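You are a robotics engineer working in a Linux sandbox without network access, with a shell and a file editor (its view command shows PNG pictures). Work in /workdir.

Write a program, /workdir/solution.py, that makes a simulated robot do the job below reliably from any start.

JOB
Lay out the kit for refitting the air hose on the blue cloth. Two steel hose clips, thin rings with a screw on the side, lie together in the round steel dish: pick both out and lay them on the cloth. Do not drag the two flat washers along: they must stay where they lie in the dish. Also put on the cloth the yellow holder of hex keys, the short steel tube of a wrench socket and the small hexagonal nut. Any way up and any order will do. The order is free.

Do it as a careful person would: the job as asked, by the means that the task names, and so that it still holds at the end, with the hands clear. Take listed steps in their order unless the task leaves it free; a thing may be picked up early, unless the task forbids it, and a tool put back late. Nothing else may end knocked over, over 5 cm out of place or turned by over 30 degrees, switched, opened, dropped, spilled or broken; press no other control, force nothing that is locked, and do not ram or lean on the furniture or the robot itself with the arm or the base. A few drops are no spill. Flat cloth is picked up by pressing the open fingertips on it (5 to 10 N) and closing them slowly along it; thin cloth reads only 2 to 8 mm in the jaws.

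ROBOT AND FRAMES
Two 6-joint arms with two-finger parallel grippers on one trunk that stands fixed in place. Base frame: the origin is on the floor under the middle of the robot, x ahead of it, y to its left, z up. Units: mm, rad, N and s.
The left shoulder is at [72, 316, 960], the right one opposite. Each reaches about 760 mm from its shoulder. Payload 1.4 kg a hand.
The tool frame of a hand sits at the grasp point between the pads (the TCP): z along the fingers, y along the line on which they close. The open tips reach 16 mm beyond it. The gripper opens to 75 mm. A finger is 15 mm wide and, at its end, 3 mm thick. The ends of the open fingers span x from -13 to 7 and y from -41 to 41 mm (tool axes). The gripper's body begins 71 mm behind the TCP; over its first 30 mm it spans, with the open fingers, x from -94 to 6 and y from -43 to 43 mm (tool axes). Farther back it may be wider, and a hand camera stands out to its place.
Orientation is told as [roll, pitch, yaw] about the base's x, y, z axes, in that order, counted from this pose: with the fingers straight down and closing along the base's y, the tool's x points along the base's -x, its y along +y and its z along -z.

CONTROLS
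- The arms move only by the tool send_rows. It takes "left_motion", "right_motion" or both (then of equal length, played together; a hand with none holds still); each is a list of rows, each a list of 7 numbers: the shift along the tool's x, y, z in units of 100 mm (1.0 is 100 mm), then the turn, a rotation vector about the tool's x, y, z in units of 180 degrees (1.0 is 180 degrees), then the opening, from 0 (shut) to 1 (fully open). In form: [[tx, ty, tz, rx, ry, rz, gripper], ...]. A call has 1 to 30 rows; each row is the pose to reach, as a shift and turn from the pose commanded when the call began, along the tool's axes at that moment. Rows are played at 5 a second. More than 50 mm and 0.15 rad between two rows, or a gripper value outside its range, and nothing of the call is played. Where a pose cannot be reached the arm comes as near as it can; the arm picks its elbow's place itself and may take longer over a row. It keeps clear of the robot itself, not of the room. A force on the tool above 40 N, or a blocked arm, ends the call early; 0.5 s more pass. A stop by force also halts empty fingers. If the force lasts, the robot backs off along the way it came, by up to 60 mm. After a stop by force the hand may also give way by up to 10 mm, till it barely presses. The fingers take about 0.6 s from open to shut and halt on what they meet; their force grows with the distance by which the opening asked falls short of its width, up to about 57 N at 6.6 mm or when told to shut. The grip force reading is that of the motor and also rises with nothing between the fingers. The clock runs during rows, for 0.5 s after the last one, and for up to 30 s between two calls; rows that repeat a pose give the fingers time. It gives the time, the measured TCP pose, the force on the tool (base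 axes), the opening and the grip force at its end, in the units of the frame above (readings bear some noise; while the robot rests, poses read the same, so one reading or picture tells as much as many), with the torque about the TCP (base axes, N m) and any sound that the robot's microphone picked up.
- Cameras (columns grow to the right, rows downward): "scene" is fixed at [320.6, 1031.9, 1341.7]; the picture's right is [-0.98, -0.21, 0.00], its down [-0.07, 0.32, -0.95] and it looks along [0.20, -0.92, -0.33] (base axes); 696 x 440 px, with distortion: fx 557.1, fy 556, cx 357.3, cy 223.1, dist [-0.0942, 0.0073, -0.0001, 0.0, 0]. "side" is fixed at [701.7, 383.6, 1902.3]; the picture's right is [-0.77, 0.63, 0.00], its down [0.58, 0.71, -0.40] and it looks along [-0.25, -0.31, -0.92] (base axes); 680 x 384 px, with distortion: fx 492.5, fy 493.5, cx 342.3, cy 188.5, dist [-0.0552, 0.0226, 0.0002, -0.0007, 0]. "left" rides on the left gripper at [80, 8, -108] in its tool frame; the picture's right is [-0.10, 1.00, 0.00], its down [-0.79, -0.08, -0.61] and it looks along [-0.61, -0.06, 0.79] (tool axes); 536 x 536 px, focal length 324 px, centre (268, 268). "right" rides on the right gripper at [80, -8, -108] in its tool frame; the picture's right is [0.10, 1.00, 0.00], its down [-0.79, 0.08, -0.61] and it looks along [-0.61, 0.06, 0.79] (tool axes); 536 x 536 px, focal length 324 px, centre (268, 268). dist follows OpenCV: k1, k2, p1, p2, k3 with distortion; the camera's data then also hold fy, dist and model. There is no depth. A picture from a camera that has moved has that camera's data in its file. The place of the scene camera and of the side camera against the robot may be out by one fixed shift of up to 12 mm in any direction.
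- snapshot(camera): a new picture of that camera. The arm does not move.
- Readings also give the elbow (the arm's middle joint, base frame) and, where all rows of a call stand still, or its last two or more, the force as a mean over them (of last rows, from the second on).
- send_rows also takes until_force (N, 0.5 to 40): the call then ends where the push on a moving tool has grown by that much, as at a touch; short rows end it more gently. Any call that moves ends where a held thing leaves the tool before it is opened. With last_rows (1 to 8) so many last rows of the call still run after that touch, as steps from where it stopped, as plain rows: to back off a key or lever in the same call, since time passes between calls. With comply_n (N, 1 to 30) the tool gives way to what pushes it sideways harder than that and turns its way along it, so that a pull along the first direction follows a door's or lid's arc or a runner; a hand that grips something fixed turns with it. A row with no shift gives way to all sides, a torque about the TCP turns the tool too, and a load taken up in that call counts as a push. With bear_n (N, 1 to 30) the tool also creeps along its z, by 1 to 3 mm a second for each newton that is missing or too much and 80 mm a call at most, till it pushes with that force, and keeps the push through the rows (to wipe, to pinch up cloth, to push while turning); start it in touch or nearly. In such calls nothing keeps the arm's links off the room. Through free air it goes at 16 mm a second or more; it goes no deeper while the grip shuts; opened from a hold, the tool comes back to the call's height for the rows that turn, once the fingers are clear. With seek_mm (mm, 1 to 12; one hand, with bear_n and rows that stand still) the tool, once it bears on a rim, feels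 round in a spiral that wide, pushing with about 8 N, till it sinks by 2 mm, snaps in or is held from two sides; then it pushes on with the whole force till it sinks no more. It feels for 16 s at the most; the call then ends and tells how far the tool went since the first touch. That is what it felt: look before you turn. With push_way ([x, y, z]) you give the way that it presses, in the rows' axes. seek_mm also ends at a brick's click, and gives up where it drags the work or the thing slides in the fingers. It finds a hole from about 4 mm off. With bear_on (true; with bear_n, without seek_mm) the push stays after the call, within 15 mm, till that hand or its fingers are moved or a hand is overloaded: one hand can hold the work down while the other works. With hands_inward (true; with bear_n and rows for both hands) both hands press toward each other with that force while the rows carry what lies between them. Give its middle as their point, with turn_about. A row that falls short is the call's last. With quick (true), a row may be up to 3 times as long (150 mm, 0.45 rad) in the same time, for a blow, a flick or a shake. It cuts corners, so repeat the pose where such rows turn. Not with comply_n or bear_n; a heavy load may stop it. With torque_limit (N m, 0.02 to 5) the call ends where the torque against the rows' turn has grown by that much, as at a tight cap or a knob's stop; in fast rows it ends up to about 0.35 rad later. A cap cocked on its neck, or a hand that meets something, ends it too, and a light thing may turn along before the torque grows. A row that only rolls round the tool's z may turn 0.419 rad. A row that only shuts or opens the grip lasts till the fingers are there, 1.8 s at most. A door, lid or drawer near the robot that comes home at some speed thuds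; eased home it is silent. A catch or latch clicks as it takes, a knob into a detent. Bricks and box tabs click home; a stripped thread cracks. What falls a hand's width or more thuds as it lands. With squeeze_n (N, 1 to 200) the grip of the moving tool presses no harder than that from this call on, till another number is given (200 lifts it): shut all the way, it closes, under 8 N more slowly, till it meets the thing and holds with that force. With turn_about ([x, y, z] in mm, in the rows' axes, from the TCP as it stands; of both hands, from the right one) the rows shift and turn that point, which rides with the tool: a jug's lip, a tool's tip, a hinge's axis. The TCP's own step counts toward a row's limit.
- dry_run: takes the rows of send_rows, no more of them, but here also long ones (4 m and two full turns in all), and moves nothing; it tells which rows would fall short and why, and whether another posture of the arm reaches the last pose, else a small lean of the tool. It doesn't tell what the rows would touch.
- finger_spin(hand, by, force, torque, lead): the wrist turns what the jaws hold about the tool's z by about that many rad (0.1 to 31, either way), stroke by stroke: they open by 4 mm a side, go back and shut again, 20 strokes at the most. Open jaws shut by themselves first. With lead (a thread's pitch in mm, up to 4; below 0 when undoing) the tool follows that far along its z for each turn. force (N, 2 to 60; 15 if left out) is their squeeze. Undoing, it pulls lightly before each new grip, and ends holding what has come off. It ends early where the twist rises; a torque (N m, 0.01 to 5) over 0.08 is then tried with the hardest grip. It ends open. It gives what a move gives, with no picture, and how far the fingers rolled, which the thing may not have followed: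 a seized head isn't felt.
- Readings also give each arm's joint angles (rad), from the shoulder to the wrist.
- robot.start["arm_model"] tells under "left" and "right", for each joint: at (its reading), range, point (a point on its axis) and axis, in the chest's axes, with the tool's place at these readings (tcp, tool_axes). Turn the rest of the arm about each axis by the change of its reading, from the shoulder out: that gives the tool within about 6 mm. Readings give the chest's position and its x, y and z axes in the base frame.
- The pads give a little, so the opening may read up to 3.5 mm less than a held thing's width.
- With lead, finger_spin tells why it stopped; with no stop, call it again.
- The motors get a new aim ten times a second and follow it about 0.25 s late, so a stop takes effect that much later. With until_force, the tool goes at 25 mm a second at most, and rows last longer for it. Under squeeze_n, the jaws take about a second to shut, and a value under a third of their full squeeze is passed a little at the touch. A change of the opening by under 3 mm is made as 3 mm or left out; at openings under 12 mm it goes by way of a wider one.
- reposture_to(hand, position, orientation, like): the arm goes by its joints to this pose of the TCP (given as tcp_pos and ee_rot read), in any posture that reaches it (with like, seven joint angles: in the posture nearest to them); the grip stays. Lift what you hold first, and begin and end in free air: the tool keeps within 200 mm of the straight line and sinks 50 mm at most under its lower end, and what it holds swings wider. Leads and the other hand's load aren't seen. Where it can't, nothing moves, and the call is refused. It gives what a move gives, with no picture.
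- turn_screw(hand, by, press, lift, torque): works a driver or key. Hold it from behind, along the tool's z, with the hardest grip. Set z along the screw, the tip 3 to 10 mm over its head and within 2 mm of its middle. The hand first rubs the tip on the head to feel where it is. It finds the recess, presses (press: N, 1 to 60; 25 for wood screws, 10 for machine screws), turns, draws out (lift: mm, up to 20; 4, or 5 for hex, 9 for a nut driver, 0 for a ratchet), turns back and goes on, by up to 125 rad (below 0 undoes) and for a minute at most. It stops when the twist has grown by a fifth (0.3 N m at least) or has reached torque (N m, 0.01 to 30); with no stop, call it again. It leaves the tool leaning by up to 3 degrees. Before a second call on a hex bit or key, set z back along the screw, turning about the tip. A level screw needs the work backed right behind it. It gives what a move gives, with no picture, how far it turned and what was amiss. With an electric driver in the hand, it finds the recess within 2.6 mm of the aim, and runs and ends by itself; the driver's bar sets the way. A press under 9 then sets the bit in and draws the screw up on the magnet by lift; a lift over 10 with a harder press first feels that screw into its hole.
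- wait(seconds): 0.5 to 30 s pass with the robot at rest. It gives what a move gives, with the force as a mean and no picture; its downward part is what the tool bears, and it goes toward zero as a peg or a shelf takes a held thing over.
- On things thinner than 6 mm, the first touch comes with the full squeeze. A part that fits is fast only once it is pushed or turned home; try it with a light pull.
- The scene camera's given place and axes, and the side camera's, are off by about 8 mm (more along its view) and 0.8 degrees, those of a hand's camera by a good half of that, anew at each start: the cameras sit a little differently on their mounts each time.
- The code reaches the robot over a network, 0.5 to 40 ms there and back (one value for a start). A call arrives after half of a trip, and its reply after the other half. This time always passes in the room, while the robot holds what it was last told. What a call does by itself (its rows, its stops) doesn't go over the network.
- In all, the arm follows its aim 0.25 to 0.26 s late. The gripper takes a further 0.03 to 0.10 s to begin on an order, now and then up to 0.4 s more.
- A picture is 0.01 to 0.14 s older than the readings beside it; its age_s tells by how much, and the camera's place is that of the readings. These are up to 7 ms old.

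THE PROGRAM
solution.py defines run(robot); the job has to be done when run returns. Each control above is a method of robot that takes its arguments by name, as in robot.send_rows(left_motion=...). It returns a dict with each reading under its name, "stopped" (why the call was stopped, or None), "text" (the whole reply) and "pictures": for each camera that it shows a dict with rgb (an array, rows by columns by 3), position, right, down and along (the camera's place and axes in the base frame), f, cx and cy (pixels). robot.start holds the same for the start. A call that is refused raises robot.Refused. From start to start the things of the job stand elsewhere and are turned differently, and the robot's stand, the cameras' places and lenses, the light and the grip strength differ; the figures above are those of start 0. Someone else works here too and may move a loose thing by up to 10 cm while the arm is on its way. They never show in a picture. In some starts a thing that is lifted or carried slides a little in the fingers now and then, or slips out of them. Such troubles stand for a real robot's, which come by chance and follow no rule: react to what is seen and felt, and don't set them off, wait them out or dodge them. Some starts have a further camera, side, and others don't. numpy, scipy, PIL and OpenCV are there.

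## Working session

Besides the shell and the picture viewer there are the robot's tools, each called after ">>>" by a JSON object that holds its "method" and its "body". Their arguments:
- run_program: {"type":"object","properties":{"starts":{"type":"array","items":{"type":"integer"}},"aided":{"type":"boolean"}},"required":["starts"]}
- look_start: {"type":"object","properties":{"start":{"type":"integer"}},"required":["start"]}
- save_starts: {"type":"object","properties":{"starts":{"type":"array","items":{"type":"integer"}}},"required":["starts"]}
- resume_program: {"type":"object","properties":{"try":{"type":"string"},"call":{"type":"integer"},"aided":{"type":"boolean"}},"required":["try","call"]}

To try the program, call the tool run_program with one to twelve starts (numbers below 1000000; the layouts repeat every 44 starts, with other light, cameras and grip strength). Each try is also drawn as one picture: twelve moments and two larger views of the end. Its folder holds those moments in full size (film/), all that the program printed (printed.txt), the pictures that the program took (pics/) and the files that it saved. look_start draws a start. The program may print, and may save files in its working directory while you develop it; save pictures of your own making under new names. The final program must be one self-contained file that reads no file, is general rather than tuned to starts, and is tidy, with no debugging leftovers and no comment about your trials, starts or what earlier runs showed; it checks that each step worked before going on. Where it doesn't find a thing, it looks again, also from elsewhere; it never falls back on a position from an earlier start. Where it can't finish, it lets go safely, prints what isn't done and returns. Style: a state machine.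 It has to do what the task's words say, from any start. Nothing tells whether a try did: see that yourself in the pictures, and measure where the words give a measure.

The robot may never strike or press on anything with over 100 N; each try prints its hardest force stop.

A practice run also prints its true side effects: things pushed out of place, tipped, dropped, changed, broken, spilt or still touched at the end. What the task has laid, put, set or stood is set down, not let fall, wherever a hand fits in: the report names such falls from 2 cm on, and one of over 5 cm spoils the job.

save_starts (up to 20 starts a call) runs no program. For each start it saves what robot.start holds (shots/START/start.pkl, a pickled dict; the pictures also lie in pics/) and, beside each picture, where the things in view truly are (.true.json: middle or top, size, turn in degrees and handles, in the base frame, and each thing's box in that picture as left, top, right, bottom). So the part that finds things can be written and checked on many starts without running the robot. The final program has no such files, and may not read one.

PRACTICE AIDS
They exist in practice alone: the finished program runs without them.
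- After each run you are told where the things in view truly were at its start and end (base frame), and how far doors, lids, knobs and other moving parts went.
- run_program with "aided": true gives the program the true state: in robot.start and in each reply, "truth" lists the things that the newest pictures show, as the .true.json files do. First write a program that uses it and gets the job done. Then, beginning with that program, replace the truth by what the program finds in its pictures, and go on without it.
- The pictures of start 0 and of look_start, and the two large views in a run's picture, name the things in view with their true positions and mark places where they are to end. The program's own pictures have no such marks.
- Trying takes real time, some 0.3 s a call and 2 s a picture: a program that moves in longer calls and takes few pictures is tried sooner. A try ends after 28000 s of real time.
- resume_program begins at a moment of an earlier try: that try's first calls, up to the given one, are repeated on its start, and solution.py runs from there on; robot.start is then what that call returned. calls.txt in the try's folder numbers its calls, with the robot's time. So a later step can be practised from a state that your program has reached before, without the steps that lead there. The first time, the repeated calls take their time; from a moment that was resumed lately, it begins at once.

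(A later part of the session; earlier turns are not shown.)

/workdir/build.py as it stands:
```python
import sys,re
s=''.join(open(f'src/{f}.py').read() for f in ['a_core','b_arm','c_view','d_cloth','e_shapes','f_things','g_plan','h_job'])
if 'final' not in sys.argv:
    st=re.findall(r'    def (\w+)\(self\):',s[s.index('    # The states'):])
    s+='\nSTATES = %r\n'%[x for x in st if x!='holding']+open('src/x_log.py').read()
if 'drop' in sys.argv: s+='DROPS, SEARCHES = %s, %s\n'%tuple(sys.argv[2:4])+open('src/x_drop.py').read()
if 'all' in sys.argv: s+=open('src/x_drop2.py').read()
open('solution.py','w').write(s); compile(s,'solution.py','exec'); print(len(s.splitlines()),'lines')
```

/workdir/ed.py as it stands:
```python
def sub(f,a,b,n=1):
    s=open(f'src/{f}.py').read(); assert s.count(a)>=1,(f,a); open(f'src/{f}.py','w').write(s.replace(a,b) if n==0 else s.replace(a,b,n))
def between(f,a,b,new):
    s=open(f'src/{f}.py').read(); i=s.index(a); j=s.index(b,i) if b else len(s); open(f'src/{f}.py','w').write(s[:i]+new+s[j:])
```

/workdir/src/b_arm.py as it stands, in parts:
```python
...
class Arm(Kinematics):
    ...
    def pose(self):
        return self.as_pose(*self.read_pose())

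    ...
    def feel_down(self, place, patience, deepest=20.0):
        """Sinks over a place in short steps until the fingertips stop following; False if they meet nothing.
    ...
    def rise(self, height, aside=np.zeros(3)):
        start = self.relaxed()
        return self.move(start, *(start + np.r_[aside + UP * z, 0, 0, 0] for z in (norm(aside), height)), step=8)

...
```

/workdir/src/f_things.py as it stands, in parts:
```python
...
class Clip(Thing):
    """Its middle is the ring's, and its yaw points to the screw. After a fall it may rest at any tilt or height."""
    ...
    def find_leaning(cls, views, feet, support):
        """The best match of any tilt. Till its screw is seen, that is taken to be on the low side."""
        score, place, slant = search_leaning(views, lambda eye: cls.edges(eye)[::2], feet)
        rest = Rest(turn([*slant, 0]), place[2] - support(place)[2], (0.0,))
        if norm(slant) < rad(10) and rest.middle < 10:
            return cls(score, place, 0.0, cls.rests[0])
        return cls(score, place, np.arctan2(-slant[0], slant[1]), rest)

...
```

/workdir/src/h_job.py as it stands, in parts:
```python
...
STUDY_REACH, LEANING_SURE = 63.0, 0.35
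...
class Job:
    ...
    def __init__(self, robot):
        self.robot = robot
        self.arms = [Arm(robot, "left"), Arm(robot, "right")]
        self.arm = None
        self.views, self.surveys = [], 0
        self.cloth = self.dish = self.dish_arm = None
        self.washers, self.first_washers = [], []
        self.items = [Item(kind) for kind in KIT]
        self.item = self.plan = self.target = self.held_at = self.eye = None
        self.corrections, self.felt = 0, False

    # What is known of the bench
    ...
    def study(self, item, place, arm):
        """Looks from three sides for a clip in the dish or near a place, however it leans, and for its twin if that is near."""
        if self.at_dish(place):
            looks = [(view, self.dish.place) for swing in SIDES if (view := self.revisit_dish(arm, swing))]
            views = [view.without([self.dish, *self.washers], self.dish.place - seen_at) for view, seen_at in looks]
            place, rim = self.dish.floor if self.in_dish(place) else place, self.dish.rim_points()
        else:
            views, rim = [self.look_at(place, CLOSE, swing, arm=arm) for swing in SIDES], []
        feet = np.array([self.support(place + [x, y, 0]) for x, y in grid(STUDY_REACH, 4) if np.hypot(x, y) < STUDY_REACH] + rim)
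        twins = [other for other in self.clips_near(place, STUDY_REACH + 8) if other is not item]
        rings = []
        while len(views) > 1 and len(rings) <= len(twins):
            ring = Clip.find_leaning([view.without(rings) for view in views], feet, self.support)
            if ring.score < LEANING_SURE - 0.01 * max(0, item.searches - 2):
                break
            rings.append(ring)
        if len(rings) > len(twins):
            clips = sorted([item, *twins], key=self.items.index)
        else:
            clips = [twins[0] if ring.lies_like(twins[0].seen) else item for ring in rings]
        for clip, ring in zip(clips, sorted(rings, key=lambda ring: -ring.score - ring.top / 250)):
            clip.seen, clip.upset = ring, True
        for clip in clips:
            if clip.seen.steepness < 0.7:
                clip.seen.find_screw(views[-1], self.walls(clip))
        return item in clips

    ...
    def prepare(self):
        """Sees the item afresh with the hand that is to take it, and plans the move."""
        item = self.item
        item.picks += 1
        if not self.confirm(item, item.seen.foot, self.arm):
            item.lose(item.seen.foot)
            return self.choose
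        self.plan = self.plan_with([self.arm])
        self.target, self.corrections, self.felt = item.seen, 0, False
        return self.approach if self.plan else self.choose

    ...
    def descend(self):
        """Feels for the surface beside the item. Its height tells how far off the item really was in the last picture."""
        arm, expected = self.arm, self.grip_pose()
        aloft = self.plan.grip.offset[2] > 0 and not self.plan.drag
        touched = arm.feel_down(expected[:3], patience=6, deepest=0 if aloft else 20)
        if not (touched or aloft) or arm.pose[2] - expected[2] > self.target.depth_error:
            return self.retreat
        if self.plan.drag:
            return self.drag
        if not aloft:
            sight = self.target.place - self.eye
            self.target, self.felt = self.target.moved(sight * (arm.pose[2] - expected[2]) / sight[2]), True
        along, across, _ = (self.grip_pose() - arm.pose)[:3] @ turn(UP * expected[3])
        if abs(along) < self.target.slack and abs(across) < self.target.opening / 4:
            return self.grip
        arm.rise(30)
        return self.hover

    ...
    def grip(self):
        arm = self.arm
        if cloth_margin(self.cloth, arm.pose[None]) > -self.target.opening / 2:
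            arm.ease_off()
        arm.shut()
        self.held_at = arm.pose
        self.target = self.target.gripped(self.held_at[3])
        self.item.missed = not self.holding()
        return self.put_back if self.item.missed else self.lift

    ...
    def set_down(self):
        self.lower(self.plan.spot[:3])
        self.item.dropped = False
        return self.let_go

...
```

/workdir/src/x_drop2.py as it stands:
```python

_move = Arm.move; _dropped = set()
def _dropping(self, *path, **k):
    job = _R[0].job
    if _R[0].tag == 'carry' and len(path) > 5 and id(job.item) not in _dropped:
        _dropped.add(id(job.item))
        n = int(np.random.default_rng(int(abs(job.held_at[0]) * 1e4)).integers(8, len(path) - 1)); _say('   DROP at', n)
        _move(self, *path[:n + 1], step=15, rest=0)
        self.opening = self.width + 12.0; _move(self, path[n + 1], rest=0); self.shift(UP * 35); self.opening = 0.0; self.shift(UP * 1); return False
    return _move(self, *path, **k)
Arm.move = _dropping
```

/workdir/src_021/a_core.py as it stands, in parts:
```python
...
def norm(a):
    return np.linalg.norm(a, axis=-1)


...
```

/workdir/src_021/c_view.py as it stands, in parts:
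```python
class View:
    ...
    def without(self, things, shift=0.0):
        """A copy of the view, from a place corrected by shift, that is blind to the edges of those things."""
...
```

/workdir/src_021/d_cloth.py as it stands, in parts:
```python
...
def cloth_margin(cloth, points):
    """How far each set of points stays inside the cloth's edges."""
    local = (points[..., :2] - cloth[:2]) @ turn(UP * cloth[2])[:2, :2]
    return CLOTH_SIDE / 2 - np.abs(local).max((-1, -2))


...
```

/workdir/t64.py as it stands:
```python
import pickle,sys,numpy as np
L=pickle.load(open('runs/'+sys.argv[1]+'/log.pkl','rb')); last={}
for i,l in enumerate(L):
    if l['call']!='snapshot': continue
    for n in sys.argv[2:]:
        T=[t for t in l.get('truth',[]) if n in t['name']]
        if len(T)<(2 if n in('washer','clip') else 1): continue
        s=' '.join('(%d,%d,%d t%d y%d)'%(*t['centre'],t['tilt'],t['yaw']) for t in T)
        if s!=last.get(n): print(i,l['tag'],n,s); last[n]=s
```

```bash
cd /workdir; cat > p5.py <<'EOF'
from ed import *
between('h_job','        rings = []\n','        if len(rings) > len(twins):','''        rings, matches = [], []
        while len(views) > 1 and len(rings) <= len(twins) and len(matches) < 3:
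            ring = Clip.find_leaning([view.without(matches) for view in views], feet, self.support)
            if ring.score < LEANING_SURE - 0.01 * max(0, item.searches - 2):
                break
            if all(norm(ring.place - other.place) > 7 for other in rings):
                rings.append(ring)
            matches.append(ring)
''')
sub('h_job','''        self.item.dropped = False
''','')
sub('h_job','''        item.picks += 1
''','''        item.picks, item.dropped = item.picks + 1, False
''')
sub('h_job','''        if cloth_margin(self.cloth, arm.pose[None]) > -self.target.opening / 2:''','''        if cloth_margin(self.cloth, arm.pose[None]) > -self.target.opening / 2 and not self.plan.grip.roll:''')
EOF
python3 p5.py; python3 build.py; cp -r src src_026
```

```text
1580 lines
```

>>> {"method": "run_program", "body": {"starts": [22,33,56,63,70,77], "aided": true}}

```text
start 22: the simulator could not run this start; take another

start 33: the simulator could not run this start; take another

start 56: the program ran to its end; ended at 458 s after 426 calls; force stops 0; side effects: none; picture: runs/026_start56/film.png
truly, at the start (base frame, mm): hose clip middle [550.0, 280.0, 900.0], turned -90.0 degrees; shop cloth middle [600.0, 100.0, 881.0], its own corners [[491.0, 188.0, 881.0], [513.0, -9.0, 881.0], [710.0, 11.0, 883.0], [689.0, 210.0, 881.0]], 100% lying open; hose clip middle [550.0, 322.0, 900.0], turned -90.0 degrees; nut middle [413.0, 186.0, 884.0], turned 89.0 degrees; socket middle [449.0, 54.0, 894.0], turned -86.0 degrees; hex key set middle [663.0, -70.0, 894.0], turned -103.0 degrees; washer middle [590.0, 300.0, 895.0], turned -90.0 degrees; washer middle [510.0, 290.0, 895.0], turned -90.0 degrees; cross-head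 screwdriver middle [642.0, -268.0, 893.0], turned -82.0 degrees; steel parts dish middle [550.0, 300.0, 901.0], turned -90.0 degrees; lid middle [530.0, -220.0, 537.0], turned -80.0 degrees; torch middle [720.0, -280.0, 902.0], turned -78.0 degrees
truly, at the end (base frame, mm): hose clip middle [569.0, 138.0, 887.0], turned -100.0 degrees; shop cloth middle [607.0, 99.0, 881.0], its own corners [[510.0, 193.0, 881.0], [513.0, -6.0, 881.0], [712.0, 13.0, 883.0], [708.0, 190.0, 881.0]], 97% lying open; hose clip middle [653.0, 155.0, 887.0], turned -58.0 degrees; nut middle [532.0, 172.0, 885.0], turned 76.0 degrees; socket middle [532.0, 79.0, 895.0], turned -86.0 degrees; hex key set middle [592.0, 72.0, 895.0], turned -142.0 degrees; washer middle [590.0, 300.0, 895.0], turned -90.0 degrees; washer middle [510.0, 290.0, 895.0], turned -90.0 degrees; steel parts dish middle [550.0, 300.0, 901.0], turned -90.0 degrees; cross-head screwdriver middle [642.0, -268.0, 893.0], turned -82.0 degrees
truly, parts that move: data key slides from 0 (shut) to 2 (open) mm: -0 at the start, -0 to -0 on the way, -0 at the end; erase key slides from 0 (shut) to 2 (open) mm: -0 at the start, -0 to -0 on the way, -0 at the end; read key slides from 0 (shut) to 2 (open) mm: -0 at the start, -0 to -0 on the way, -0 at the end

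start 63: the program ran to its end; ended at 388 s after 326 calls; force stops 0; side effects: none; picture: runs/026_start63/film.png
truly, at the start (base frame, mm): hose clip middle [550.0, 180.0, 900.0], turned -90.0 degrees; shop cloth middle [600.0, 0.0, 881.0], its own corners [[491.0, 88.0, 881.0], [513.0, -109.0, 881.0], [710.0, -89.0, 883.0], [689.0, 110.0, 881.0]], 100% lying open; hose clip middle [550.0, 222.0, 900.0], turned -90.0 degrees; nut middle [349.0, 163.0, 884.0], turned 36.0 degrees; socket middle [421.0, 85.0, 894.0], turned -12.0 degrees; hex key set middle [508.0, -316.0, 894.0], turned -143.0 degrees; washer middle [590.0, 200.0, 895.0], turned -90.0 degrees; washer middle [510.0, 190.0, 895.0], turned -90.0 degrees; steel parts dish middle [550.0, 200.0, 901.0], turned -90.0 degrees; cross-head screwdriver middle [642.0, -368.0, 893.0], turned -82.0 degrees; lid middle [530.0, -320.0, 537.0], turned -80.0 degrees
truly, at the end (base frame, mm): hose clip middle [547.0, 36.0, 887.0], turned -133.0 degrees; shop cloth middle [598.0, 0.0, 881.0], its own corners [[485.0, 82.0, 881.0], [512.0, -109.0, 881.0], [710.0, -86.0, 883.0], [682.0, 112.0, 881.0]], 100% lying open; hose clip middle [606.0, 60.0, 887.0], turned -117.0 degrees; nut middle [517.0, -11.0, 885.0], turned 21.0 degrees; socket middle [510.0, 63.0, 895.0], turned -26.0 degrees; hex key set middle [576.0, -43.0, 895.0], turned -154.0 degrees; washer middle [590.0, 200.0, 895.0], turned -90.0 degrees; washer middle [510.0, 190.0, 895.0], turned -90.0 degrees; steel parts dish middle [550.0, 200.0, 901.0], turned -90.0 degrees; cross-head screwdriver middle [642.0, -368.0, 893.0], turned -82.0 degrees; data key middle [681.0, 500.0, 907.0], slid to -0.0 (shut 0.0, open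 2.0)
truly, parts that move: data key slides from 0 (shut) to 2 (open) mm: -0 at the start, -0 to -0 on the way, -0 at the end; erase key slides from 0 (shut) to 2 (open) mm: -0 at the start, -0 to -0 on the way, -0 at the end; read key slides from 0 (shut) to 2 (open) mm: -0 at the start, -0 to -0 on the way, -0 at the end

start 70: the program ran to its end; ended at 369 s after 303 calls; force stops 0; side effects: none; picture: runs/026_start70/film.png
truly, at the start (base frame, mm): hose clip middle [550.0, 280.0, 900.0], turned -90.0 degrees; shop cloth middle [600.0, 100.0, 881.0], its own corners [[491.0, 188.0, 881.0], [513.0, -9.0, 881.0], [710.0, 11.0, 883.0], [689.0, 210.0, 881.0]], 100% lying open; hose clip middle [550.0, 322.0, 900.0], turned -90.0 degrees; nut middle [412.0, 267.0, 884.0], turned -60.0 degrees; socket middle [341.0, 108.0, 894.0], turned 22.0 degrees; hex key set middle [429.0, -163.0, 894.0], turned 66.0 degrees; washer middle [590.0, 300.0, 895.0], turned -90.0 degrees; washer middle [510.0, 290.0, 895.0], turned -90.0 degrees; cross-head screwdriver middle [642.0, -268.0, 893.0], turned -82.0 degrees; steel parts dish middle [550.0, 300.0, 901.0], turned -90.0 degrees; torch middle [720.0, -280.0, 902.0], turned -78.0 degrees; data key middle [681.0, 600.0, 907.0], slid to -0.0 (shut 0.0, open 2.0)
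truly, at the end (base frame, mm): hose clip middle [564.0, 48.0, 887.0], turned -133.0 degrees; shop cloth middle [602.0, 99.0, 881.0], its own corners [[492.0, 185.0, 881.0], [516.0, -11.0, 881.0], [712.0, 12.0, 883.0], [690.0, 210.0, 881.0]], 100% lying open; hose clip middle [632.0, 164.0, 887.0], turned -111.0 degrees; nut middle [532.0, 77.0, 885.0], turned -85.0 degrees; socket middle [521.0, 164.0, 895.0], turned 15.0 degrees; hex key set middle [573.0, 115.0, 895.0], turned 145.0 degrees; washer middle [590.0, 300.0, 895.0], turned -90.0 degrees; washer middle [510.0, 290.0, 895.0], turned -90.0 degrees; steel parts dish middle [550.0, 300.0, 901.0], turned -90.0 degrees; cross-head screwdriver middle [642.0, -268.0, 893.0], turned -82.0 degrees; data key middle [681.0, 600.0, 907.0], slid to -0.0 (shut 0.0, open 2.0)
truly, parts that move: data key slides from 0 (shut) to 2 (open) mm: -0 at the start, -0 to -0 on the way, -0 at the end; erase key slides from 0 (shut) to 2 (open) mm: -0 at the start, -0 to -0 on the way, -0 at the end; read key slides from 0 (shut) to 2 (open) mm: -0 at the start, -0 to -0 on the way, -0 at the end

start 77: the simulator could not run this start; take another
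```

```bash
cd /workdir; python3 tr.py '026_*' | cut -c1-420; python3 t64.py 026_start56 cloth hex clip | cut -c1-120
```

```text
026_start56 FIND_CLOTH[4] c(600,103) FIND_DISH[38] 
  Holder/r[53] p13.6 d f7 d f-4 w35.8 f-3 c(601,103) 
  Clip/l[114] p4.6 d f-2 w2.8 f2 c(602,104) 
  Clip/l[160] p7.3 d f-1 w3.4 STOP: the held thing left the too[186] PUT_BACK[186] c(601,103) 
  Clip/l[193] p5.8 d f-0 d f-0 d f0 d f-0 d f1 RETREAT[286] 
  Socket/l[290] p2.7 d f-1 w16.0 f8 c(610,100) 
  Clip/l[332] p8.3 d f0 w1.8 f2 c(610,100) 
  Nut/l[375] p4.7 d f-2 w15.2 f1 c(610,98) 
  fin[423] t=453.1
026_start63 FIND_CLOTH[4] c(605,6) FIND_DISH[38] 
  Holder/r[53] p6.8 d f0 w35.6 STOP: the held thing left the too[78] PUT_BACK[78] c(606,6) 
  Holder/r[85] p6.8 d f0 w35.6 f1 c(605,6) 
  Clip/l[133] p5.2 d f-2 w3.5 f-1 c(605,6) 
  Clip/l[185] p10.7 d f-2 w3.5 f6 c(605,6) 
  Socket/l[225] p6.2 d f-1 w17.8 f-2 c(604,4) 
  Nut/l[276] p7.9 d f-1 w15.1 f3 c(606,6) 
  fin[323] t=382.6
026_start70 FIND_CLOTH[4] c(594,99) FIND_DISH[38] 
  Holder/l[52] p7.8 d f5 w35.6 STOP: the held thing left the too[71] PUT_BACK[71] c(596,101) 
  Holder/l[80] p5.5 d f5 w35.4 f-2 c(596,99) 
  Clip/l[118] p5.5 d f-1 w3.3 f2 c(598,101) 
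  Clip/l[162] p9.9 d f-2 w3.1 f2 c(596,98) 
  Socket/l[205] p5.9 d f-1 w16.1 f1 c(596,98) 
  Nut/l[253] p8.1 d f-2 w15.2 f1 c(596,98) 
  fin[300] t=363.8Traceback (most recent call last):
  File "/workdir/t64.py", line 8, in <module>
    s=' '.join('(%d,%d,%d t%d y%d)'%(*t['centre'],t['tilt'],t['yaw']) for t in T)
  File "/workdir/t64.py", line 8, in <genexpr>
    s=' '.join('(%d,%d,%d t%d y%d)'%(*t['centre'],t['tilt'],t['yaw']) for t in T)
                                                  ~^^^^^^^^
KeyError: 'tilt'
```

View /workdir/runs/026_start56/film.png

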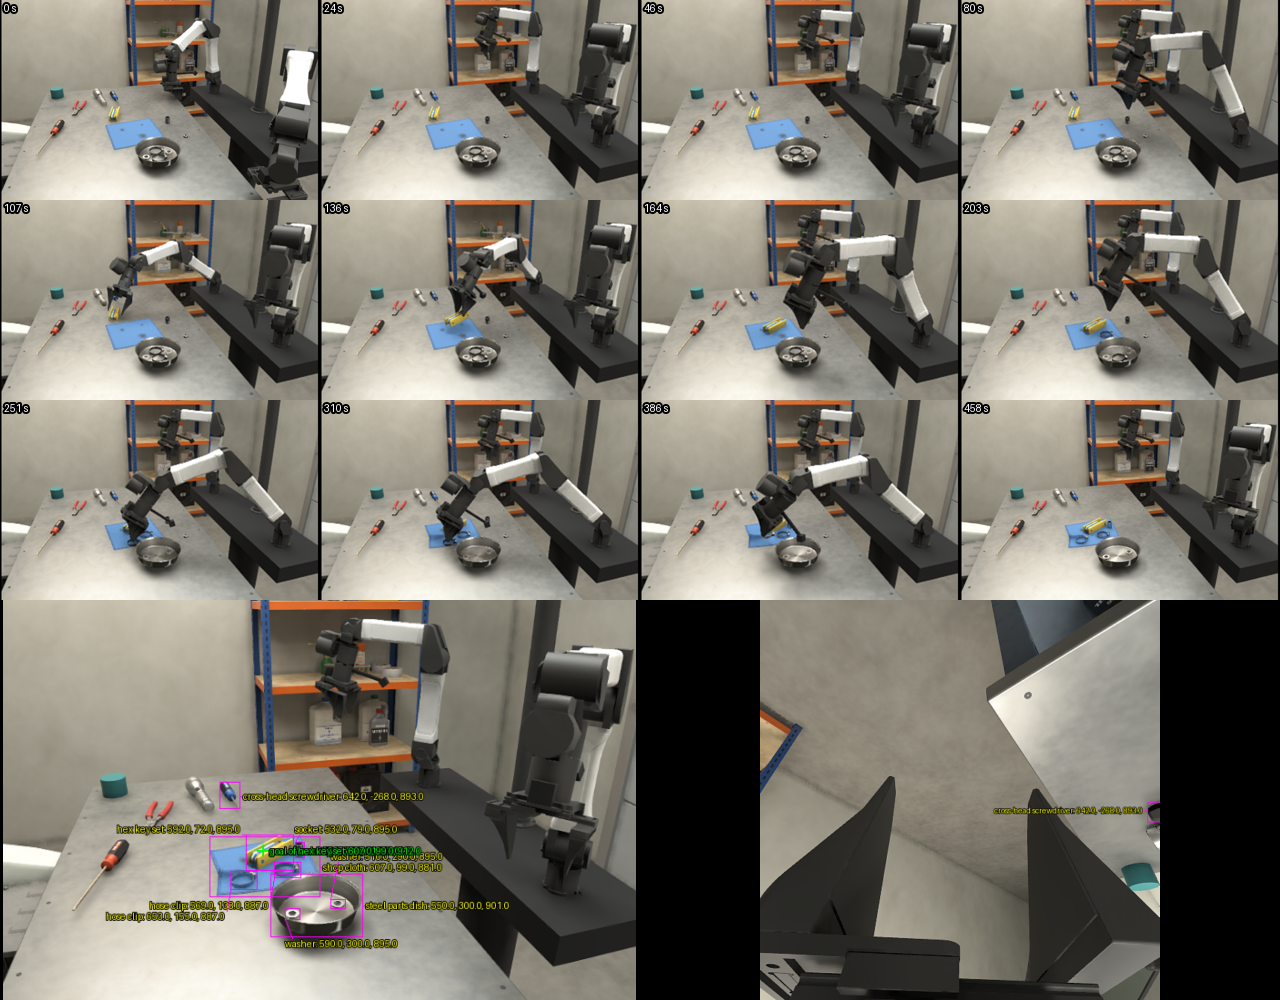

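```bash
cd /workdir; python3 t64.py 026_start56 clip | cut -c1-120; sed -n '/^\[193\] == prepare/,/^\[290\] == prepare/p' runs/026_start56/trace.txt | cut -c1-170 | grep -v "== choose\|== search\|let_go\|== hover\|== descend"; cat dz.py; python3 dz.py 026_start56 199 234
```

```text
6 find_cloth clip (550,280,900 t0 y-90) (550,322,900 t0 y-90)
158 check_cloth clip (556,139,887 t0 y-94) (550,322,900 t0 y-90)
191 check_cloth clip (556,139,887 t0 y-94) (613,185,887 t2 y-85)
216 hover clip (559,139,887 t0 y-95) (617,184,887 t2 y-85)
234 hover clip (561,138,887 t0 y-96) (619,183,887 t2 y-87)
253 hover clip (563,138,887 t0 y-97) (622,182,887 t2 y-87)
271 hover clip (567,138,887 t0 y-98) (627,180,887 t2 y-90)
290 search clip (568,138,887 t0 y-99) (630,178,887 t2 y-91)
330 check_cloth clip (568,138,887 t0 y-99) (629,178,887 t2 y-91)
373 check_cloth clip (569,138,887 t0 y-100) (653,155,887 t0 y-58)
[193] == prepare Clip left t=239.8
[195]    recognise True Clip s0.49 [617.7 191.2 882. ] y190
[195]    plan 5.8  out [1.6 1.9 0. ] grip [  1.6 -17.2   0. ] [ 0. 38.  0.] spot [626.1 146.9 882.  -15.1  38.    0. ]
[195] == approach Clip left t=241.2
[197]    track True Clip s0.50 [614.6 188.8 884.8] y0 miss [ 30.4  -3.2 -79.8]
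[199]    track True Clip s0.51 [615.6 191.6 883.4] y0 miss [  4.8   3.9 -52.7]
[213]    feel True at [ 4.6 -0.5 -0. ]
[214]    after touch miss [ -2.8   0.2 -22.1]
[216]    track True Clip s0.52 [619.4 190.  883.3] y0 miss [  3.9  -1.8 -50.4]
[231]    feel True at [ 5.4 -0.8 -0.5]
[232]    after touch miss [ -2.5   0.7 -19.2]
[234]    track True Clip s0.51 [622.2 188.3 882.9] y0 miss [  0.8  -2.  -57. ]
[250]    feel True at [ 4.8 -1.   0.3]
[251]    after touch miss [ -3.3   1.2 -20.8]
[253]    track True Clip s0.53 [624.6 185.8 883.2] y0 miss [  0.1  -2.  -57.6]
[268]    feel True at [ 6.1 -1.9 -0.3]
[269]    after touch miss [ -3.5   0.3 -18.9]
[271]    track True Clip s0.48 [630.4 183.7 882.8] y0 miss [  5.   -2.  -55.9]
[285]    feel True at [ 3.5 -0.5  0.7]
[286]    after touch miss [ -2.4  -1.9 -19.9]
[286] == retreat Clip left t=313.9
[290]    recognise True Clip s0.48 [634.6 184.1 882. ] y180
[290] == prepare Socket left t=318.6
from dg import *
L=pickle.load(open('runs/'+sys.argv[1]+'/log.pkl','rb'))
for i in range(int(sys.argv[2]),int(sys.argv[3])+1):
    l=L[i]
    if 'pose' in l: print(i,l['tag'][:8],'pose',l['pose'][:3],np.degrees(l['pose'][3:]),'aim-pose',(l['aim']-l['pose'])[:3],np.degrees((l['aim']-l['pose'])[3:]),'F',np.array(l[l['side']+'_contact_force']),'w',l[l['side']+'_grip_width'],l['stopped'] or '')
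    else: print(i,l['call'])
199 snapshot
200 descend pose [614.3 170.9 934. ] [-0.1 37.8 -0. ] aim-pose [ 2.3  2.2 -3.8] [0.1 0.2 0. ] F [-3.4  0.1  1.3] w 16.8 
201 descend pose [617.  173.3 929.7] [ 0.1 38.2 -0.2] aim-pose [ 0.5  1.7 -5.4] [-0.1 -0.2  0.1] F [ 1.4 -1.7  2.9] w 16.8 
202 descend pose [616.5 174.1 921.4] [ 0.1 38.  -0. ] aim-pose [ 0.3  1.5 -3.2] [-0.1  0.1 -0. ] F [ 2.8 -1.   1.8] w 16.8 
203 descend pose [616.6 174.5 915.1] [ 0.1 38.  -0. ] aim-pose [-0.1  1.3 -2.9] [-0.1  0.1 -0. ] F [ 2.6 -1.4  1.4] w 16.8 
204 descend pose [615.9 174.8 907.1] [ 0.1 37.9  0. ] aim-pose [ 0.1  0.9 -0.9] [-0.1  0.2 -0.1] F [ 2.9 -1.4  1. ] w 16.8 
205 descend pose [615.5 175.  900.4] [ 0.1 37.8  0. ] aim-pose [ 0.5  0.5 -0.2] [-0.1  0.3 -0. ] F [ 4.9 -2.7  2. ] w 16.8 
206 descend pose [616.6 174.6 900.7] [ 0.2 38.1 -0. ] aim-pose [-0.4  0.5 -5.3] [-0.2  0.1  0. ] F [ 1.6 -1.2  2.2] w 16.8 
207 descend pose [616.1 174.7 894.9] [ 0.2 38.1 -0. ] aim-pose [ 0.1  0.4 -4.5] [-0.2  0.1  0. ] F [ 1.  -0.5  1.1] w 16.8 
208 descend pose [615.3 174.3 888.7] [ 0.1 38.1 -0. ] aim-pose [ 0.7  0.6 -1.4] [-0.1  0.1 -0. ] F [ 5.8 -1.   0.5] w 16.8 
209 descend pose [616.3 174.4 887.3] [ 0.1 38.3 -0.1] aim-pose [ 0.   0.6 -2.5] [-0.1 -0.1  0.1] F [ 2.5 -1.2  2.8] w 16.8 
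210 descend pose [617.  173.6 885.5] [ 0.1 38.6 -0.1] aim-pose [-0.9  1.4 -3.1] [-0.2 -0.4  0.1] F [-1.9  0.8  0.3] w 16.8 
211 descend pose [618.3 173.9 885.7] [ 0.1 38.9 -0.2] aim-pose [-2.9  1.5 -5.8] [-0.1 -0.7  0.2] F [ 3.8 -0.7  1.8] w 16.8 
212 descend pose [620.5 173.4 885.4] [ 0.1 39.5 -0.4] aim-pose [-5.1  2.  -8.1] [-0.1 -1.2  0.3] F [ 4.8 -1.2  2.9] w 16.8 
213 descend pose [620.4 173.9 885.8] [ 0.1 39.5 -0.4] aim-pose [-5.   1.5 -3.3] [-0.1 -1.2  0.3] F [ 1.2 -0.6 -1.7] w 16.8 
214 descend pose [618.7 174.1 907.9] [ 0.2 38.7 -0.1] aim-pose [ 1.7 -0.3  7.9] [-0.1  0.7 -0.3] F [-1.8  0.9 -2.7] w 16.8 
215 hover pose [615.7 174.5 936.3] [ 0.1 38.1 -0. ] aim-pose [ 1.4 -0.3  0.1] [-0.1 -0.1  0. ] F [-4.9  1.4 -1.6] w 16.8 
216 snapshot
217 descend pose [617.5 174.1 936.2] [ 0.1 38.4 -0.1] aim-pose [ 1.6 -1.  -5.8] [-0.1 -0.3  0.1] F [-8.1  3.2 -1.3] w 16.8 
218 descend pose [620.1 173.6 933.9] [ 0.1 38.9 -0.2] aim-pose [-1.  -0.5 -9.6] [-0.1 -0.9  0.2] F [ 0.6 -0.4  1.3] w 16.8 
219 descend pose [620.  173.5 925.2] [ 0.1 38.5 -0.1] aim-pose [-0.9 -0.4 -6.9] [-0.1 -0.4  0.1] F [-5.7  1.6  0.6] w 16.8 
220 descend pose [618.5 173.3 914.7] [ 0.1 38.2 -0. ] aim-pose [ 0.3 -0.7 -2.4] [-0.1 -0.1  0. ] F [ 2.9 -1.4  1.9] w 16.8 
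221 descend pose [620.6 173.7 913.8] [ 0.2 38.6 -0.2] aim-pose [-1.1 -1.4 -7.5] [-0.2 -0.5  0.2] F [ 7.3 -2.7  2.6] w 16.8 
222 descend pose [620.9 173.  909.1] [ 0.1 38.9 -0.2] aim-pose [-1.3 -0.8 -8.8] [-0.1 -0.7  0.2] F [ 6.4 -1.8  2.6] w 16.8 
223 descend pose [619.  173.3 899.6] [ 0.1 38.4 -0.1] aim-pose [-0.2 -1.1 -5.4] [-0.1 -0.3  0. ] F [ 2.  -0.3  2. ] w 16.8 
224 descend pose [619.9 172.9 897.6] [-0.  38.6 -0.2] aim-pose [-0.8 -1.1 -8. ] [-0.  -0.5  0.2] F [0.9 0.7 1.2] w 16.8 
225 descend pose [618.9 172.1 895. ] [ 0.1 38.5 -0.1] aim-pose [ 0.1 -0.4 -9.3] [-0.1 -0.3  0.1] F [0.4 0.3 0.4] w 16.8 
226 descend pose [620.4 172.  891.3] [ 0.1 38.5 -0.1] aim-pose [-1.   0.1 -8.6] [-0.1 -0.3  0.1] F [-5.7  2.1  1.2] w 16.8 
227 descend pose [620.4 171.9 888.8] [-0.  38.7 -0.2] aim-pose [-1.5  0.6 -8.6] [-0.  -0.5  0.1] F [ 6.8 -1.5  2. ] w 16.8 
228 descend pose [621.5 172.1 885.5] [ 0.  39.  -0.2] aim-pose [-3.1  1.  -7.8] [-0.  -0.8  0.2] F [ 2.9 -1.   2.5] w 16.8 
229 descend pose [624.1 172.1 885.7] [ 0.1 39.9 -0.5] aim-pose [ -6.8   1.3 -10.6] [-0.1 -1.6  0.4] F [ 9.3 -3.9  3.9] w 16.8 
230 descend pose [625.3 171.6 885.4] [ 0.1 40.1 -0.5] aim-pose [ -8.    1.8 -12.8] [-0.1 -1.8  0.4] F [ 4.7 -0.6  3.1] w 16.8 
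231 descend pose [625.  172.  885.4] [ 0.1 40.1 -0.5] aim-pose [-7.7  1.4 -7. ] [-0.1 -1.8  0.4] F [ 0.4 -0.7  0.9] w 16.8 
232 descend pose [622.8 172.1 904.6] [ 0.  39.3 -0.2] aim-pose [ 2.2 -0.2 10.8] [ 0.1  0.8 -0.3] F [-1.9  1.  -2.7] w 16.8 
233 hover pose [621.7 173.2 942.4] [ 0.1 38.7 -0.2] aim-pose [ 0.1 -0.5 -4.5] [-0.1 -0.7  0.2] F [-6.4  2.  -1.8] w 16.8 
234 snapshot
```

```bash
cd /workdir; cat > p6.py <<'EOF'
from ed import *
sub('h_job','''        self.corrections, self.felt = 0, False
''','''        self.corrections, self.felt, self.skid = 0, False, np.zeros(3)
''')
sub('h_job','''        self.target, self.corrections, self.felt = item.seen, 0, False
''','''        self.target, self.corrections, self.felt, self.skid = item.seen, 0, False, np.zeros(3)
''')
sub('h_job','arm.feel_down(expected[:3], patience=6','arm.feel_down(expected[:3] - self.skid, patience=6')
sub('h_job','''        arm.rise(30)
        return self.hover''','''        self.skid[:2] += 0.7 * (arm.pose - expected)[:2]
        arm.rise(30)
        return self.hover''')
sub('h_job','''        """Feels for the surface beside the item. Its height tells how far off the item really was in the last picture."""''','''        """Feels for the surface beside the item. Its height tells how far off the item really was in the last picture.

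        If the fingertips end up out of place, they go up again and allow for their skid the next time.
        """''')
EOF
python3 p6.py; python3 build.py
```

```text
1584 lines
```

>>> {"method": "run_program", "body": {"starts": [56,61,65,68,74,81,83,85], "aided": true}}

```text
start 56: the program ran to its end; ended at 331 s after 279 calls; force stops 0; side effects: none; picture: runs/027_start56/film.png
truly, at the start (base frame, mm): hose clip middle [550.0, 280.0, 900.0], turned -90.0 degrees; shop cloth middle [600.0, 100.0, 881.0], its own corners [[491.0, 188.0, 881.0], [513.0, -9.0, 881.0], [710.0, 11.0, 883.0], [689.0, 210.0, 881.0]], 100% lying open; hose clip middle [550.0, 322.0, 900.0], turned -90.0 degrees; nut middle [413.0, 186.0, 884.0], turned 89.0 degrees; socket middle [449.0, 54.0, 894.0], turned -86.0 degrees; hex key set middle [663.0, -70.0, 894.0], turned -103.0 degrees; washer middle [590.0, 300.0, 895.0], turned -90.0 degrees; washer middle [510.0, 290.0, 895.0], turned -90.0 degrees; cross-head screwdriver middle [642.0, -268.0, 893.0], turned -82.0 degrees; steel parts dish middle [550.0, 300.0, 901.0], turned -90.0 degrees; lid middle [530.0, -220.0, 537.0], turned -80.0 degrees; torch middle [720.0, -280.0, 902.0], turned -78.0 degrees
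truly, at the end (base frame, mm): hose clip middle [551.0, 137.0, 887.0], turned -103.0 degrees; shop cloth middle [601.0, 100.0, 881.0], its own corners [[493.0, 189.0, 881.0], [512.0, -9.0, 881.0], [710.0, 11.0, 883.0], [691.0, 208.0, 881.0]], 100% lying open; hose clip middle [622.0, 162.0, 887.0], turned -109.0 degrees; nut middle [518.0, 170.0, 885.0], turned 89.0 degrees; socket middle [525.0, 79.0, 895.0], turned -100.0 degrees; hex key set middle [581.0, 67.0, 895.0], turned -146.0 degrees; washer middle [590.0, 300.0, 895.0], turned -90.0 degrees; washer middle [510.0, 290.0, 895.0], turned -90.0 degrees; steel parts dish middle [550.0, 300.0, 901.0], turned -90.0 degrees; cross-head screwdriver middle [642.0, -268.0, 893.0], turned -82.0 degrees
truly, parts that move: data key slides from 0 (shut) to 2 (open) mm: -0 at the start, -0 to -0 on the way, -0 at the end; erase key slides from 0 (shut) to 2 (open) mm: -0 at the start, -0 to -0 on the way, -0 at the end; read key slides from 0 (shut) to 2 (open) mm: -0 at the start, -0 to -0 on the way, -0 at the end

start 61: the program ran to its end; ended at 406 s after 317 calls; force stops 0; side effects: none; picture: runs/027_start61/film.png
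truly, at the start (base frame, mm): hose clip middle [550.0, 30.0, 900.0], turned -90.0 degrees; shop cloth middle [600.0, -150.0, 881.0], its own corners [[491.0, -62.0, 881.0], [513.0, -259.0, 881.0], [710.0, -239.0, 883.0], [689.0, -40.0, 881.0]], 100% lying open; hose clip middle [550.0, 72.0, 900.0], turned -90.0 degrees; nut middle [395.0, 60.0, 884.0], turned -80.0 degrees; socket middle [466.0, -228.0, 894.0], turned 39.0 degrees; hex key set middle [642.0, -339.0, 894.0], turned -55.0 degrees; washer middle [590.0, 50.0, 895.0], turned -90.0 degrees; washer middle [510.0, 40.0, 895.0], turned -90.0 degrees; steel parts dish middle [550.0, 50.0, 901.0], turned -90.0 degrees; fault code reader middle [723.0, 350.0, 891.0], turned -90.0 degrees
truly, at the end (base frame, mm): hose clip middle [557.0, -105.0, 887.0], turned -52.0 degrees; shop cloth middle [600.0, -150.0, 881.0], its own corners [[491.0, -62.0, 881.0], [512.0, -259.0, 881.0], [710.0, -239.0, 883.0], [689.0, -40.0, 881.0]], 100% lying open; hose clip middle [624.0, -113.0, 887.0], turned -118.0 degrees; nut middle [520.0, -80.0, 885.0], turned -137.0 degrees; socket middle [525.0, -147.0, 895.0], turned 59.0 degrees; hex key set middle [587.0, -203.0, 895.0], turned 11.0 degrees; washer middle [590.0, 50.0, 895.0], turned -90.0 degrees; washer middle [510.0, 40.0, 895.0], turned -90.0 degrees; cross-head screwdriver middle [642.0, -518.0, 893.0], turned -82.0 degrees
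truly, parts that move: data key slides from 0 (shut) to 2 (open) mm: -0 at the start, -0 to -0 on the way, -0 at the end; erase key slides from 0 (shut) to 2 (open) mm: -0 at the start, -0 to -0 on the way, -0 at the end; read key slides from 0 (shut) to 2 (open) mm: -0 at the start, -0 to -0 on the way, -0 at the end

start 65: the program ran to its end; ended at 349 s after 298 calls; force stops 0; side effects: none; picture: runs/027_start65/film.png
truly, at the start (base frame, mm): hose clip middle [550.0, -70.0, 900.0], turned -90.0 degrees; shop cloth middle [600.0, -250.0, 881.0], its own corners [[491.0, -162.0, 881.0], [513.0, -359.0, 881.0], [710.0, -339.0, 883.0], [689.0, -140.0, 881.0]], 100% lying open; hose clip middle [550.0, -28.0, 900.0], turned -90.0 degrees; nut middle [429.0, 85.0, 884.0], turned -22.0 degrees; socket middle [460.0, -324.0, 894.0], turned 19.0 degrees; hex key set middle [602.0, -387.0, 894.0], turned 4.0 degrees; washer middle [590.0, -50.0, 895.0], turned -90.0 degrees; washer middle [510.0, -60.0, 895.0], turned -90.0 degrees; steel parts dish middle [550.0, -50.0, 901.0], turned -90.0 degrees; data key middle [681.0, 250.0, 907.0], slid to -0.0 (shut 0.0, open 2.0); erase key middle [711.0, 233.0, 907.0], slid to -0.0 (shut 0.0, open 2.0); read key middle [711.0, 267.0, 907.0], slid to -0.0 (shut 0.0, open 2.0); fault code reader middle [723.0, 250.0, 891.0], turned -90.0 degrees
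truly, at the end (base frame, mm): hose clip middle [556.0, -207.0, 887.0], turned -64.0 degrees; shop cloth middle [605.0, -251.0, 881.0], its own corners [[499.0, -162.0, 881.0], [516.0, -360.0, 881.0], [714.0, -338.0, 883.0], [694.0, -142.0, 881.0]], 100% lying open; hose clip middle [613.0, -230.0, 887.0], turned -98.0 degrees; nut middle [602.0, -173.0, 885.0], turned -47.0 degrees; socket middle [529.0, -266.0, 895.0], turned 10.0 degrees; hex key set middle [597.0, -303.0, 895.0], turned 0.0 degrees; washer middle [590.0, -50.0, 895.0], turned -90.0 degrees; washer middle [510.0, -60.0, 895.0], turned -90.0 degrees
truly, parts that move: data key slides from 0 (shut) to 2 (open) mm: -0 at the start, -0 to -0 on the way, -0 at the end; erase key slides from 0 (shut) to 2 (open) mm: -0 at the start, -0 to -0 on the way, -0 at the end; read key slides from 0 (shut) to 2 (open) mm: -0 at the start, -0 to -0 on the way, -0 at the end

start 68: the program ran to its end; ended at 417 s after 331 calls; force stops 0; side effects: none; picture: runs/027_start68/film.png
truly, at the start (base frame, mm): hose clip middle [550.0, -20.0, 900.0], turned -90.0 degrees; shop cloth middle [600.0, -200.0, 881.0], its own corners [[491.0, -112.0, 881.0], [513.0, -309.0, 881.0], [710.0, -289.0, 883.0], [689.0, -90.0, 881.0]], 100% lying open; hose clip middle [550.0, 22.0, 900.0], turned -90.0 degrees; nut middle [516.0, 110.0, 884.0], turned -137.0 degrees; socket middle [392.0, -66.0, 894.0], turned 21.0 degrees; hex key set middle [574.0, -435.0, 894.0], turned -79.0 degrees; washer middle [590.0, 0.0, 895.0], turned -90.0 degrees; washer middle [510.0, -10.0, 895.0], turned -90.0 degrees; steel parts dish middle [550.0, 0.0, 901.0], turned -90.0 degrees; data key middle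 [681.0, 300.0, 907.0], slid to -0.0 (shut 0.0, open 2.0); erase key middle [711.0, 283.0, 907.0], slid to -0.0 (shut 0.0, open 2.0); read key middle [711.0, 317.0, 907.0], slid to -0.0 (shut 0.0, open 2.0); fault code reader middle [723.0, 300.0, 891.0], turned -90.0 degrees
truly, at the end (base frame, mm): hose clip middle [551.0, -158.0, 887.0], turned -58.0 degrees; shop cloth middle [600.0, -200.0, 881.0], its own corners [[491.0, -113.0, 881.0], [513.0, -309.0, 881.0], [710.0, -289.0, 883.0], [689.0, -90.0, 881.0]], 100% lying open; hose clip middle [617.0, -149.0, 887.0], turned -77.0 degrees; nut middle [519.0, -132.0, 885.0], turned -98.0 degrees; socket middle [533.0, -213.0, 895.0], turned -59.0 degrees; hex key set middle [589.0, -251.0, 895.0], turned 5.0 degrees; washer middle [590.0, 0.0, 895.0], turned -90.0 degrees; washer middle [510.0, -10.0, 895.0], turned -90.0 degrees; cross-head screwdriver middle [642.0, -568.0, 893.0], turned -82.0 degrees
truly, parts that move: data key slides from 0 (shut) to 2 (open) mm: -0 at the start, -0 to -0 on the way, -0 at the end; erase key slides from 0 (shut) to 2 (open) mm: -0 at the start, -0 to -0 on the way, -0 at the end; read key slides from 0 (shut) to 2 (open) mm: -0 at the start, -0 to -0 on the way, -0 at the end

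start 74: the program ran to its end; ended at 335 s after 295 calls; force stops 0; side effects: none; picture: runs/027_start74/film.png
truly, at the start (base frame, mm): hose clip middle [550.0, 380.0, 900.0], turned -90.0 degrees; shop cloth middle [600.0, 200.0, 881.0], its own corners [[491.0, 288.0, 881.0], [513.0, 91.0, 881.0], [710.0, 111.0, 883.0], [689.0, 310.0, 881.0]], 100% lying open; hose clip middle [550.0, 422.0, 900.0], turned -90.0 degrees; nut middle [377.0, 520.0, 884.0], turned -125.0 degrees; socket middle [417.0, 122.0, 894.0], turned -11.0 degrees; hex key set middle [595.0, 38.0, 894.0], turned -23.0 degrees; washer middle [590.0, 400.0, 895.0], turned -90.0 degrees; washer middle [510.0, 390.0, 895.0], turned -90.0 degrees; cross-head screwdriver middle [642.0, -168.0, 893.0], turned -82.0 degrees; torch middle [720.0, -180.0, 902.0], turned -78.0 degrees; lid middle [530.0, -120.0, 537.0], turned -80.0 degrees; steel parts dish middle [550.0, 400.0, 901.0], turned -90.0 degrees
truly, at the end (base frame, mm): hose clip middle [554.0, 244.0, 887.0], turned -93.0 degrees; shop cloth middle [601.0, 200.0, 881.0], its own corners [[494.0, 288.0, 881.0], [513.0, 91.0, 881.0], [710.0, 111.0, 883.0], [691.0, 308.0, 881.0]], 100% lying open; hose clip middle [626.0, 252.0, 887.0], turned -121.0 degrees; nut middle [532.0, 191.0, 885.0], turned 167.0 degrees; socket middle [543.0, 121.0, 895.0], turned 26.0 degrees; hex key set middle [602.0, 166.0, 895.0], turned -14.0 degrees; washer middle [590.0, 400.0, 895.0], turned -90.0 degrees; washer middle [510.0, 390.0, 895.0], turned -90.0 degrees; steel parts dish middle [550.0, 400.0, 901.0], turned -90.0 degrees
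truly, parts that move: data key slides from 0 (shut) to 2 (open) mm: -0 at the start, -0 to -0 on the way, -0 at the end; erase key slides from 0 (shut) to 2 (open) mm: -0 at the start, -0 to -0 on the way, -0 at the end; read key slides from 0 (shut) to 2 (open) mm: -0 at the start, -0 to -0 on the way, -0 at the end

start 81: the program ran to its end; ended at 571 s after 448 calls; force stops 0; side effects: none; picture: runs/027_start81/film.png
truly, at the start (base frame, mm): hose clip middle [550.0, 30.0, 900.0], turned -90.0 degrees; shop cloth middle [600.0, -150.0, 881.0], its own corners [[491.0, -62.0, 881.0], [513.0, -259.0, 881.0], [710.0, -239.0, 883.0], [689.0, -40.0, 881.0]], 100% lying open; hose clip middle [550.0, 72.0, 900.0], turned -90.0 degrees; nut middle [361.0, 89.0, 884.0], turned -152.0 degrees; socket middle [449.0, -9.0, 894.0], turned 86.0 degrees; hex key set middle [454.0, -377.0, 894.0], turned -111.0 degrees; washer middle [590.0, 50.0, 895.0], turned -90.0 degrees; washer middle [510.0, 40.0, 895.0], turned -90.0 degrees; steel parts dish middle [550.0, 50.0, 901.0], turned -90.0 degrees; data key middle [681.0, 350.0, 907.0], slid to -0.0 (shut 0.0, open 2.0); erase key middle [711.0, 333.0, 907.0], slid to -0.0 (shut 0.0, open 2.0); fault code reader middle [723.0, 350.0, 891.0], turned -90.0 degrees; read key middle [711.0, 367.0, 907.0], slid to -0.0 (shut 0.0, open 2.0)
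truly, at the end (base frame, mm): hose clip middle [530.0, -81.0, 887.0], turned -117.0 degrees; shop cloth middle [575.0, -140.0, 881.0], its own corners [[485.0, -34.0, 881.0], [470.0, -231.0, 881.0], [666.0, -246.0, 883.0], [683.0, -49.0, 881.0]], 100% lying open; hose clip middle [591.0, -85.0, 887.0], turned -155.0 degrees; nut middle [613.0, -209.0, 885.0], turned -140.0 degrees; socket middle [497.0, -123.0, 895.0], turned 144.0 degrees; hex key set middle [544.0, -168.0, 895.0], turned 15.0 degrees; washer middle [590.0, 50.0, 895.0], turned -90.0 degrees; washer middle [510.0, 40.0, 895.0], turned -90.0 degrees; cross-head screwdriver middle [642.0, -518.0, 893.0], turned -82.0 degrees
truly, parts that move: data key slides from 0 (shut) to 2 (open) mm: -0 at the start, -0 to -0 on the way, -0 at the end; erase key slides from 0 (shut) to 2 (open) mm: -0 at the start, -0 to -0 on the way, -0 at the end; read key slides from 0 (shut) to 2 (open) mm: -0 at the start, -0 to -0 on the way, -0 at the end

start 83: the program ran to its end; ended at 578 s after 469 calls; force stops 0; side effects: none; picture: runs/027_start83/film.png
truly, at the start (base frame, mm): hose clip middle [600.0, 230.0, 900.0], turned -90.0 degrees; shop cloth middle [650.0, 50.0, 881.0], its own corners [[541.0, 138.0, 881.0], [563.0, -59.0, 881.0], [760.0, -39.0, 883.0], [739.0, 160.0, 881.0]], 100% lying open; hose clip middle [600.0, 272.0, 900.0], turned -90.0 degrees; nut middle [416.0, 217.0, 884.0], turned 98.0 degrees; socket middle [465.0, 160.0, 894.0], turned 147.0 degrees; hex key set middle [702.0, -183.0, 894.0], turned 4.0 degrees; washer middle [640.0, 250.0, 895.0], turned -90.0 degrees; washer middle [560.0, 240.0, 895.0], turned -90.0 degrees; steel parts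 dish middle [600.0, 250.0, 901.0], turned -90.0 degrees; cross-head screwdriver middle [692.0, -318.0, 893.0], turned -82.0 degrees; lid middle [580.0, -270.0, 537.0], turned -80.0 degrees
truly, at the end (base frame, mm): hose clip middle [599.0, 99.0, 887.0], turned -113.0 degrees; shop cloth middle [652.0, 49.0, 881.0], its own corners [[548.0, 139.0, 881.0], [566.0, -59.0, 881.0], [763.0, -37.0, 883.0], [730.0, 160.0, 881.0]], 98% lying open; hose clip middle [594.0, 42.0, 887.0], turned -128.0 degrees; nut middle [646.0, 53.0, 885.0], turned 173.0 degrees; socket middle [651.0, 101.0, 895.0], turned 150.0 degrees; hex key set middle [631.0, 0.0, 895.0], turned 24.0 degrees; washer middle [641.0, 250.0, 895.0], turned -90.0 degrees; washer middle [560.0, 240.0, 895.0], turned -90.0 degrees; steel parts dish middle [600.0, 250.0, 901.0], turned -90.0 degrees
truly, parts that move: data key slides from 0 (shut) to 2 (open) mm: -0 at the start, -0 to -0 on the way, -0 at the end; erase key slides from 0 (shut) to 2 (open) mm: -0 at the start, -0 to -0 on the way, -0 at the end; read key slides from 0 (shut) to 2 (open) mm: -0 at the start, -0 to -0 on the way, -0 at the end

start 85: the program ran to its end; ended at 374 s after 308 calls; force stops 0; side effects: none; picture: runs/027_start85/film.png
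truly, at the start (base frame, mm): hose clip middle [550.0, -20.0, 900.0], turned -90.0 degrees; shop cloth middle [600.0, -200.0, 881.0], its own corners [[491.0, -112.0, 881.0], [513.0, -309.0, 881.0], [710.0, -289.0, 883.0], [689.0, -90.0, 881.0]], 100% lying open; hose clip middle [550.0, 22.0, 900.0], turned -90.0 degrees; nut middle [411.0, 46.0, 884.0], turned -52.0 degrees; socket middle [410.0, -4.0, 894.0], turned -84.0 degrees; hex key set middle [623.0, -350.0, 894.0], turned -171.0 degrees; washer middle [590.0, 0.0, 895.0], turned -90.0 degrees; washer middle [510.0, -10.0, 895.0], turned -90.0 degrees; steel parts dish middle [550.0, 0.0, 901.0], turned -90.0 degrees; data key middle [681.0, 300.0, 907.0], slid to -0.0 (shut 0.0, open 2.0); erase key middle [711.0, 283.0, 907.0], slid to -0.0 (shut 0.0, open 2.0); read key middle [711.0, 317.0, 907.0], slid to -0.0 (shut 0.0, open 2.0); fault code reader middle [723.0, 300.0, 891.0], turned -90.0 degrees
truly, at the end (base frame, mm): hose clip middle [553.0, -156.0, 887.0], turned -65.0 degrees; shop cloth middle [600.0, -200.0, 881.0], its own corners [[491.0, -112.0, 881.0], [513.0, -309.0, 881.0], [710.0, -288.0, 883.0], [689.0, -90.0, 881.0]], 100% lying open; hose clip middle [628.0, -168.0, 887.0], turned -97.0 degrees; nut middle [536.0, -277.0, 885.0], turned -116.0 degrees; socket middle [538.0, -218.0, 895.0], turned -147.0 degrees; hex key set middle [613.0, -250.0, 895.0], turned -175.0 degrees; washer middle [590.0, 0.0, 895.0], turned -90.0 degrees; washer middle [510.0, -10.0, 895.0], turned -90.0 degrees; cross-head screwdriver middle [642.0, -568.0, 893.0], turned -82.0 degrees
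truly, parts that move: data key slides from 0 (shut) to 2 (open) mm: -0 at the start, -0 to -0 on the way, -0 at the end; erase key slides from 0 (shut) to 2 (open) mm: -0 at the start, -0 to -0 on the way, -0 at the end; read key slides from 0 (shut) to 2 (open) mm: -0 at the start, -0 to -0 on the way, -0 at the end
```

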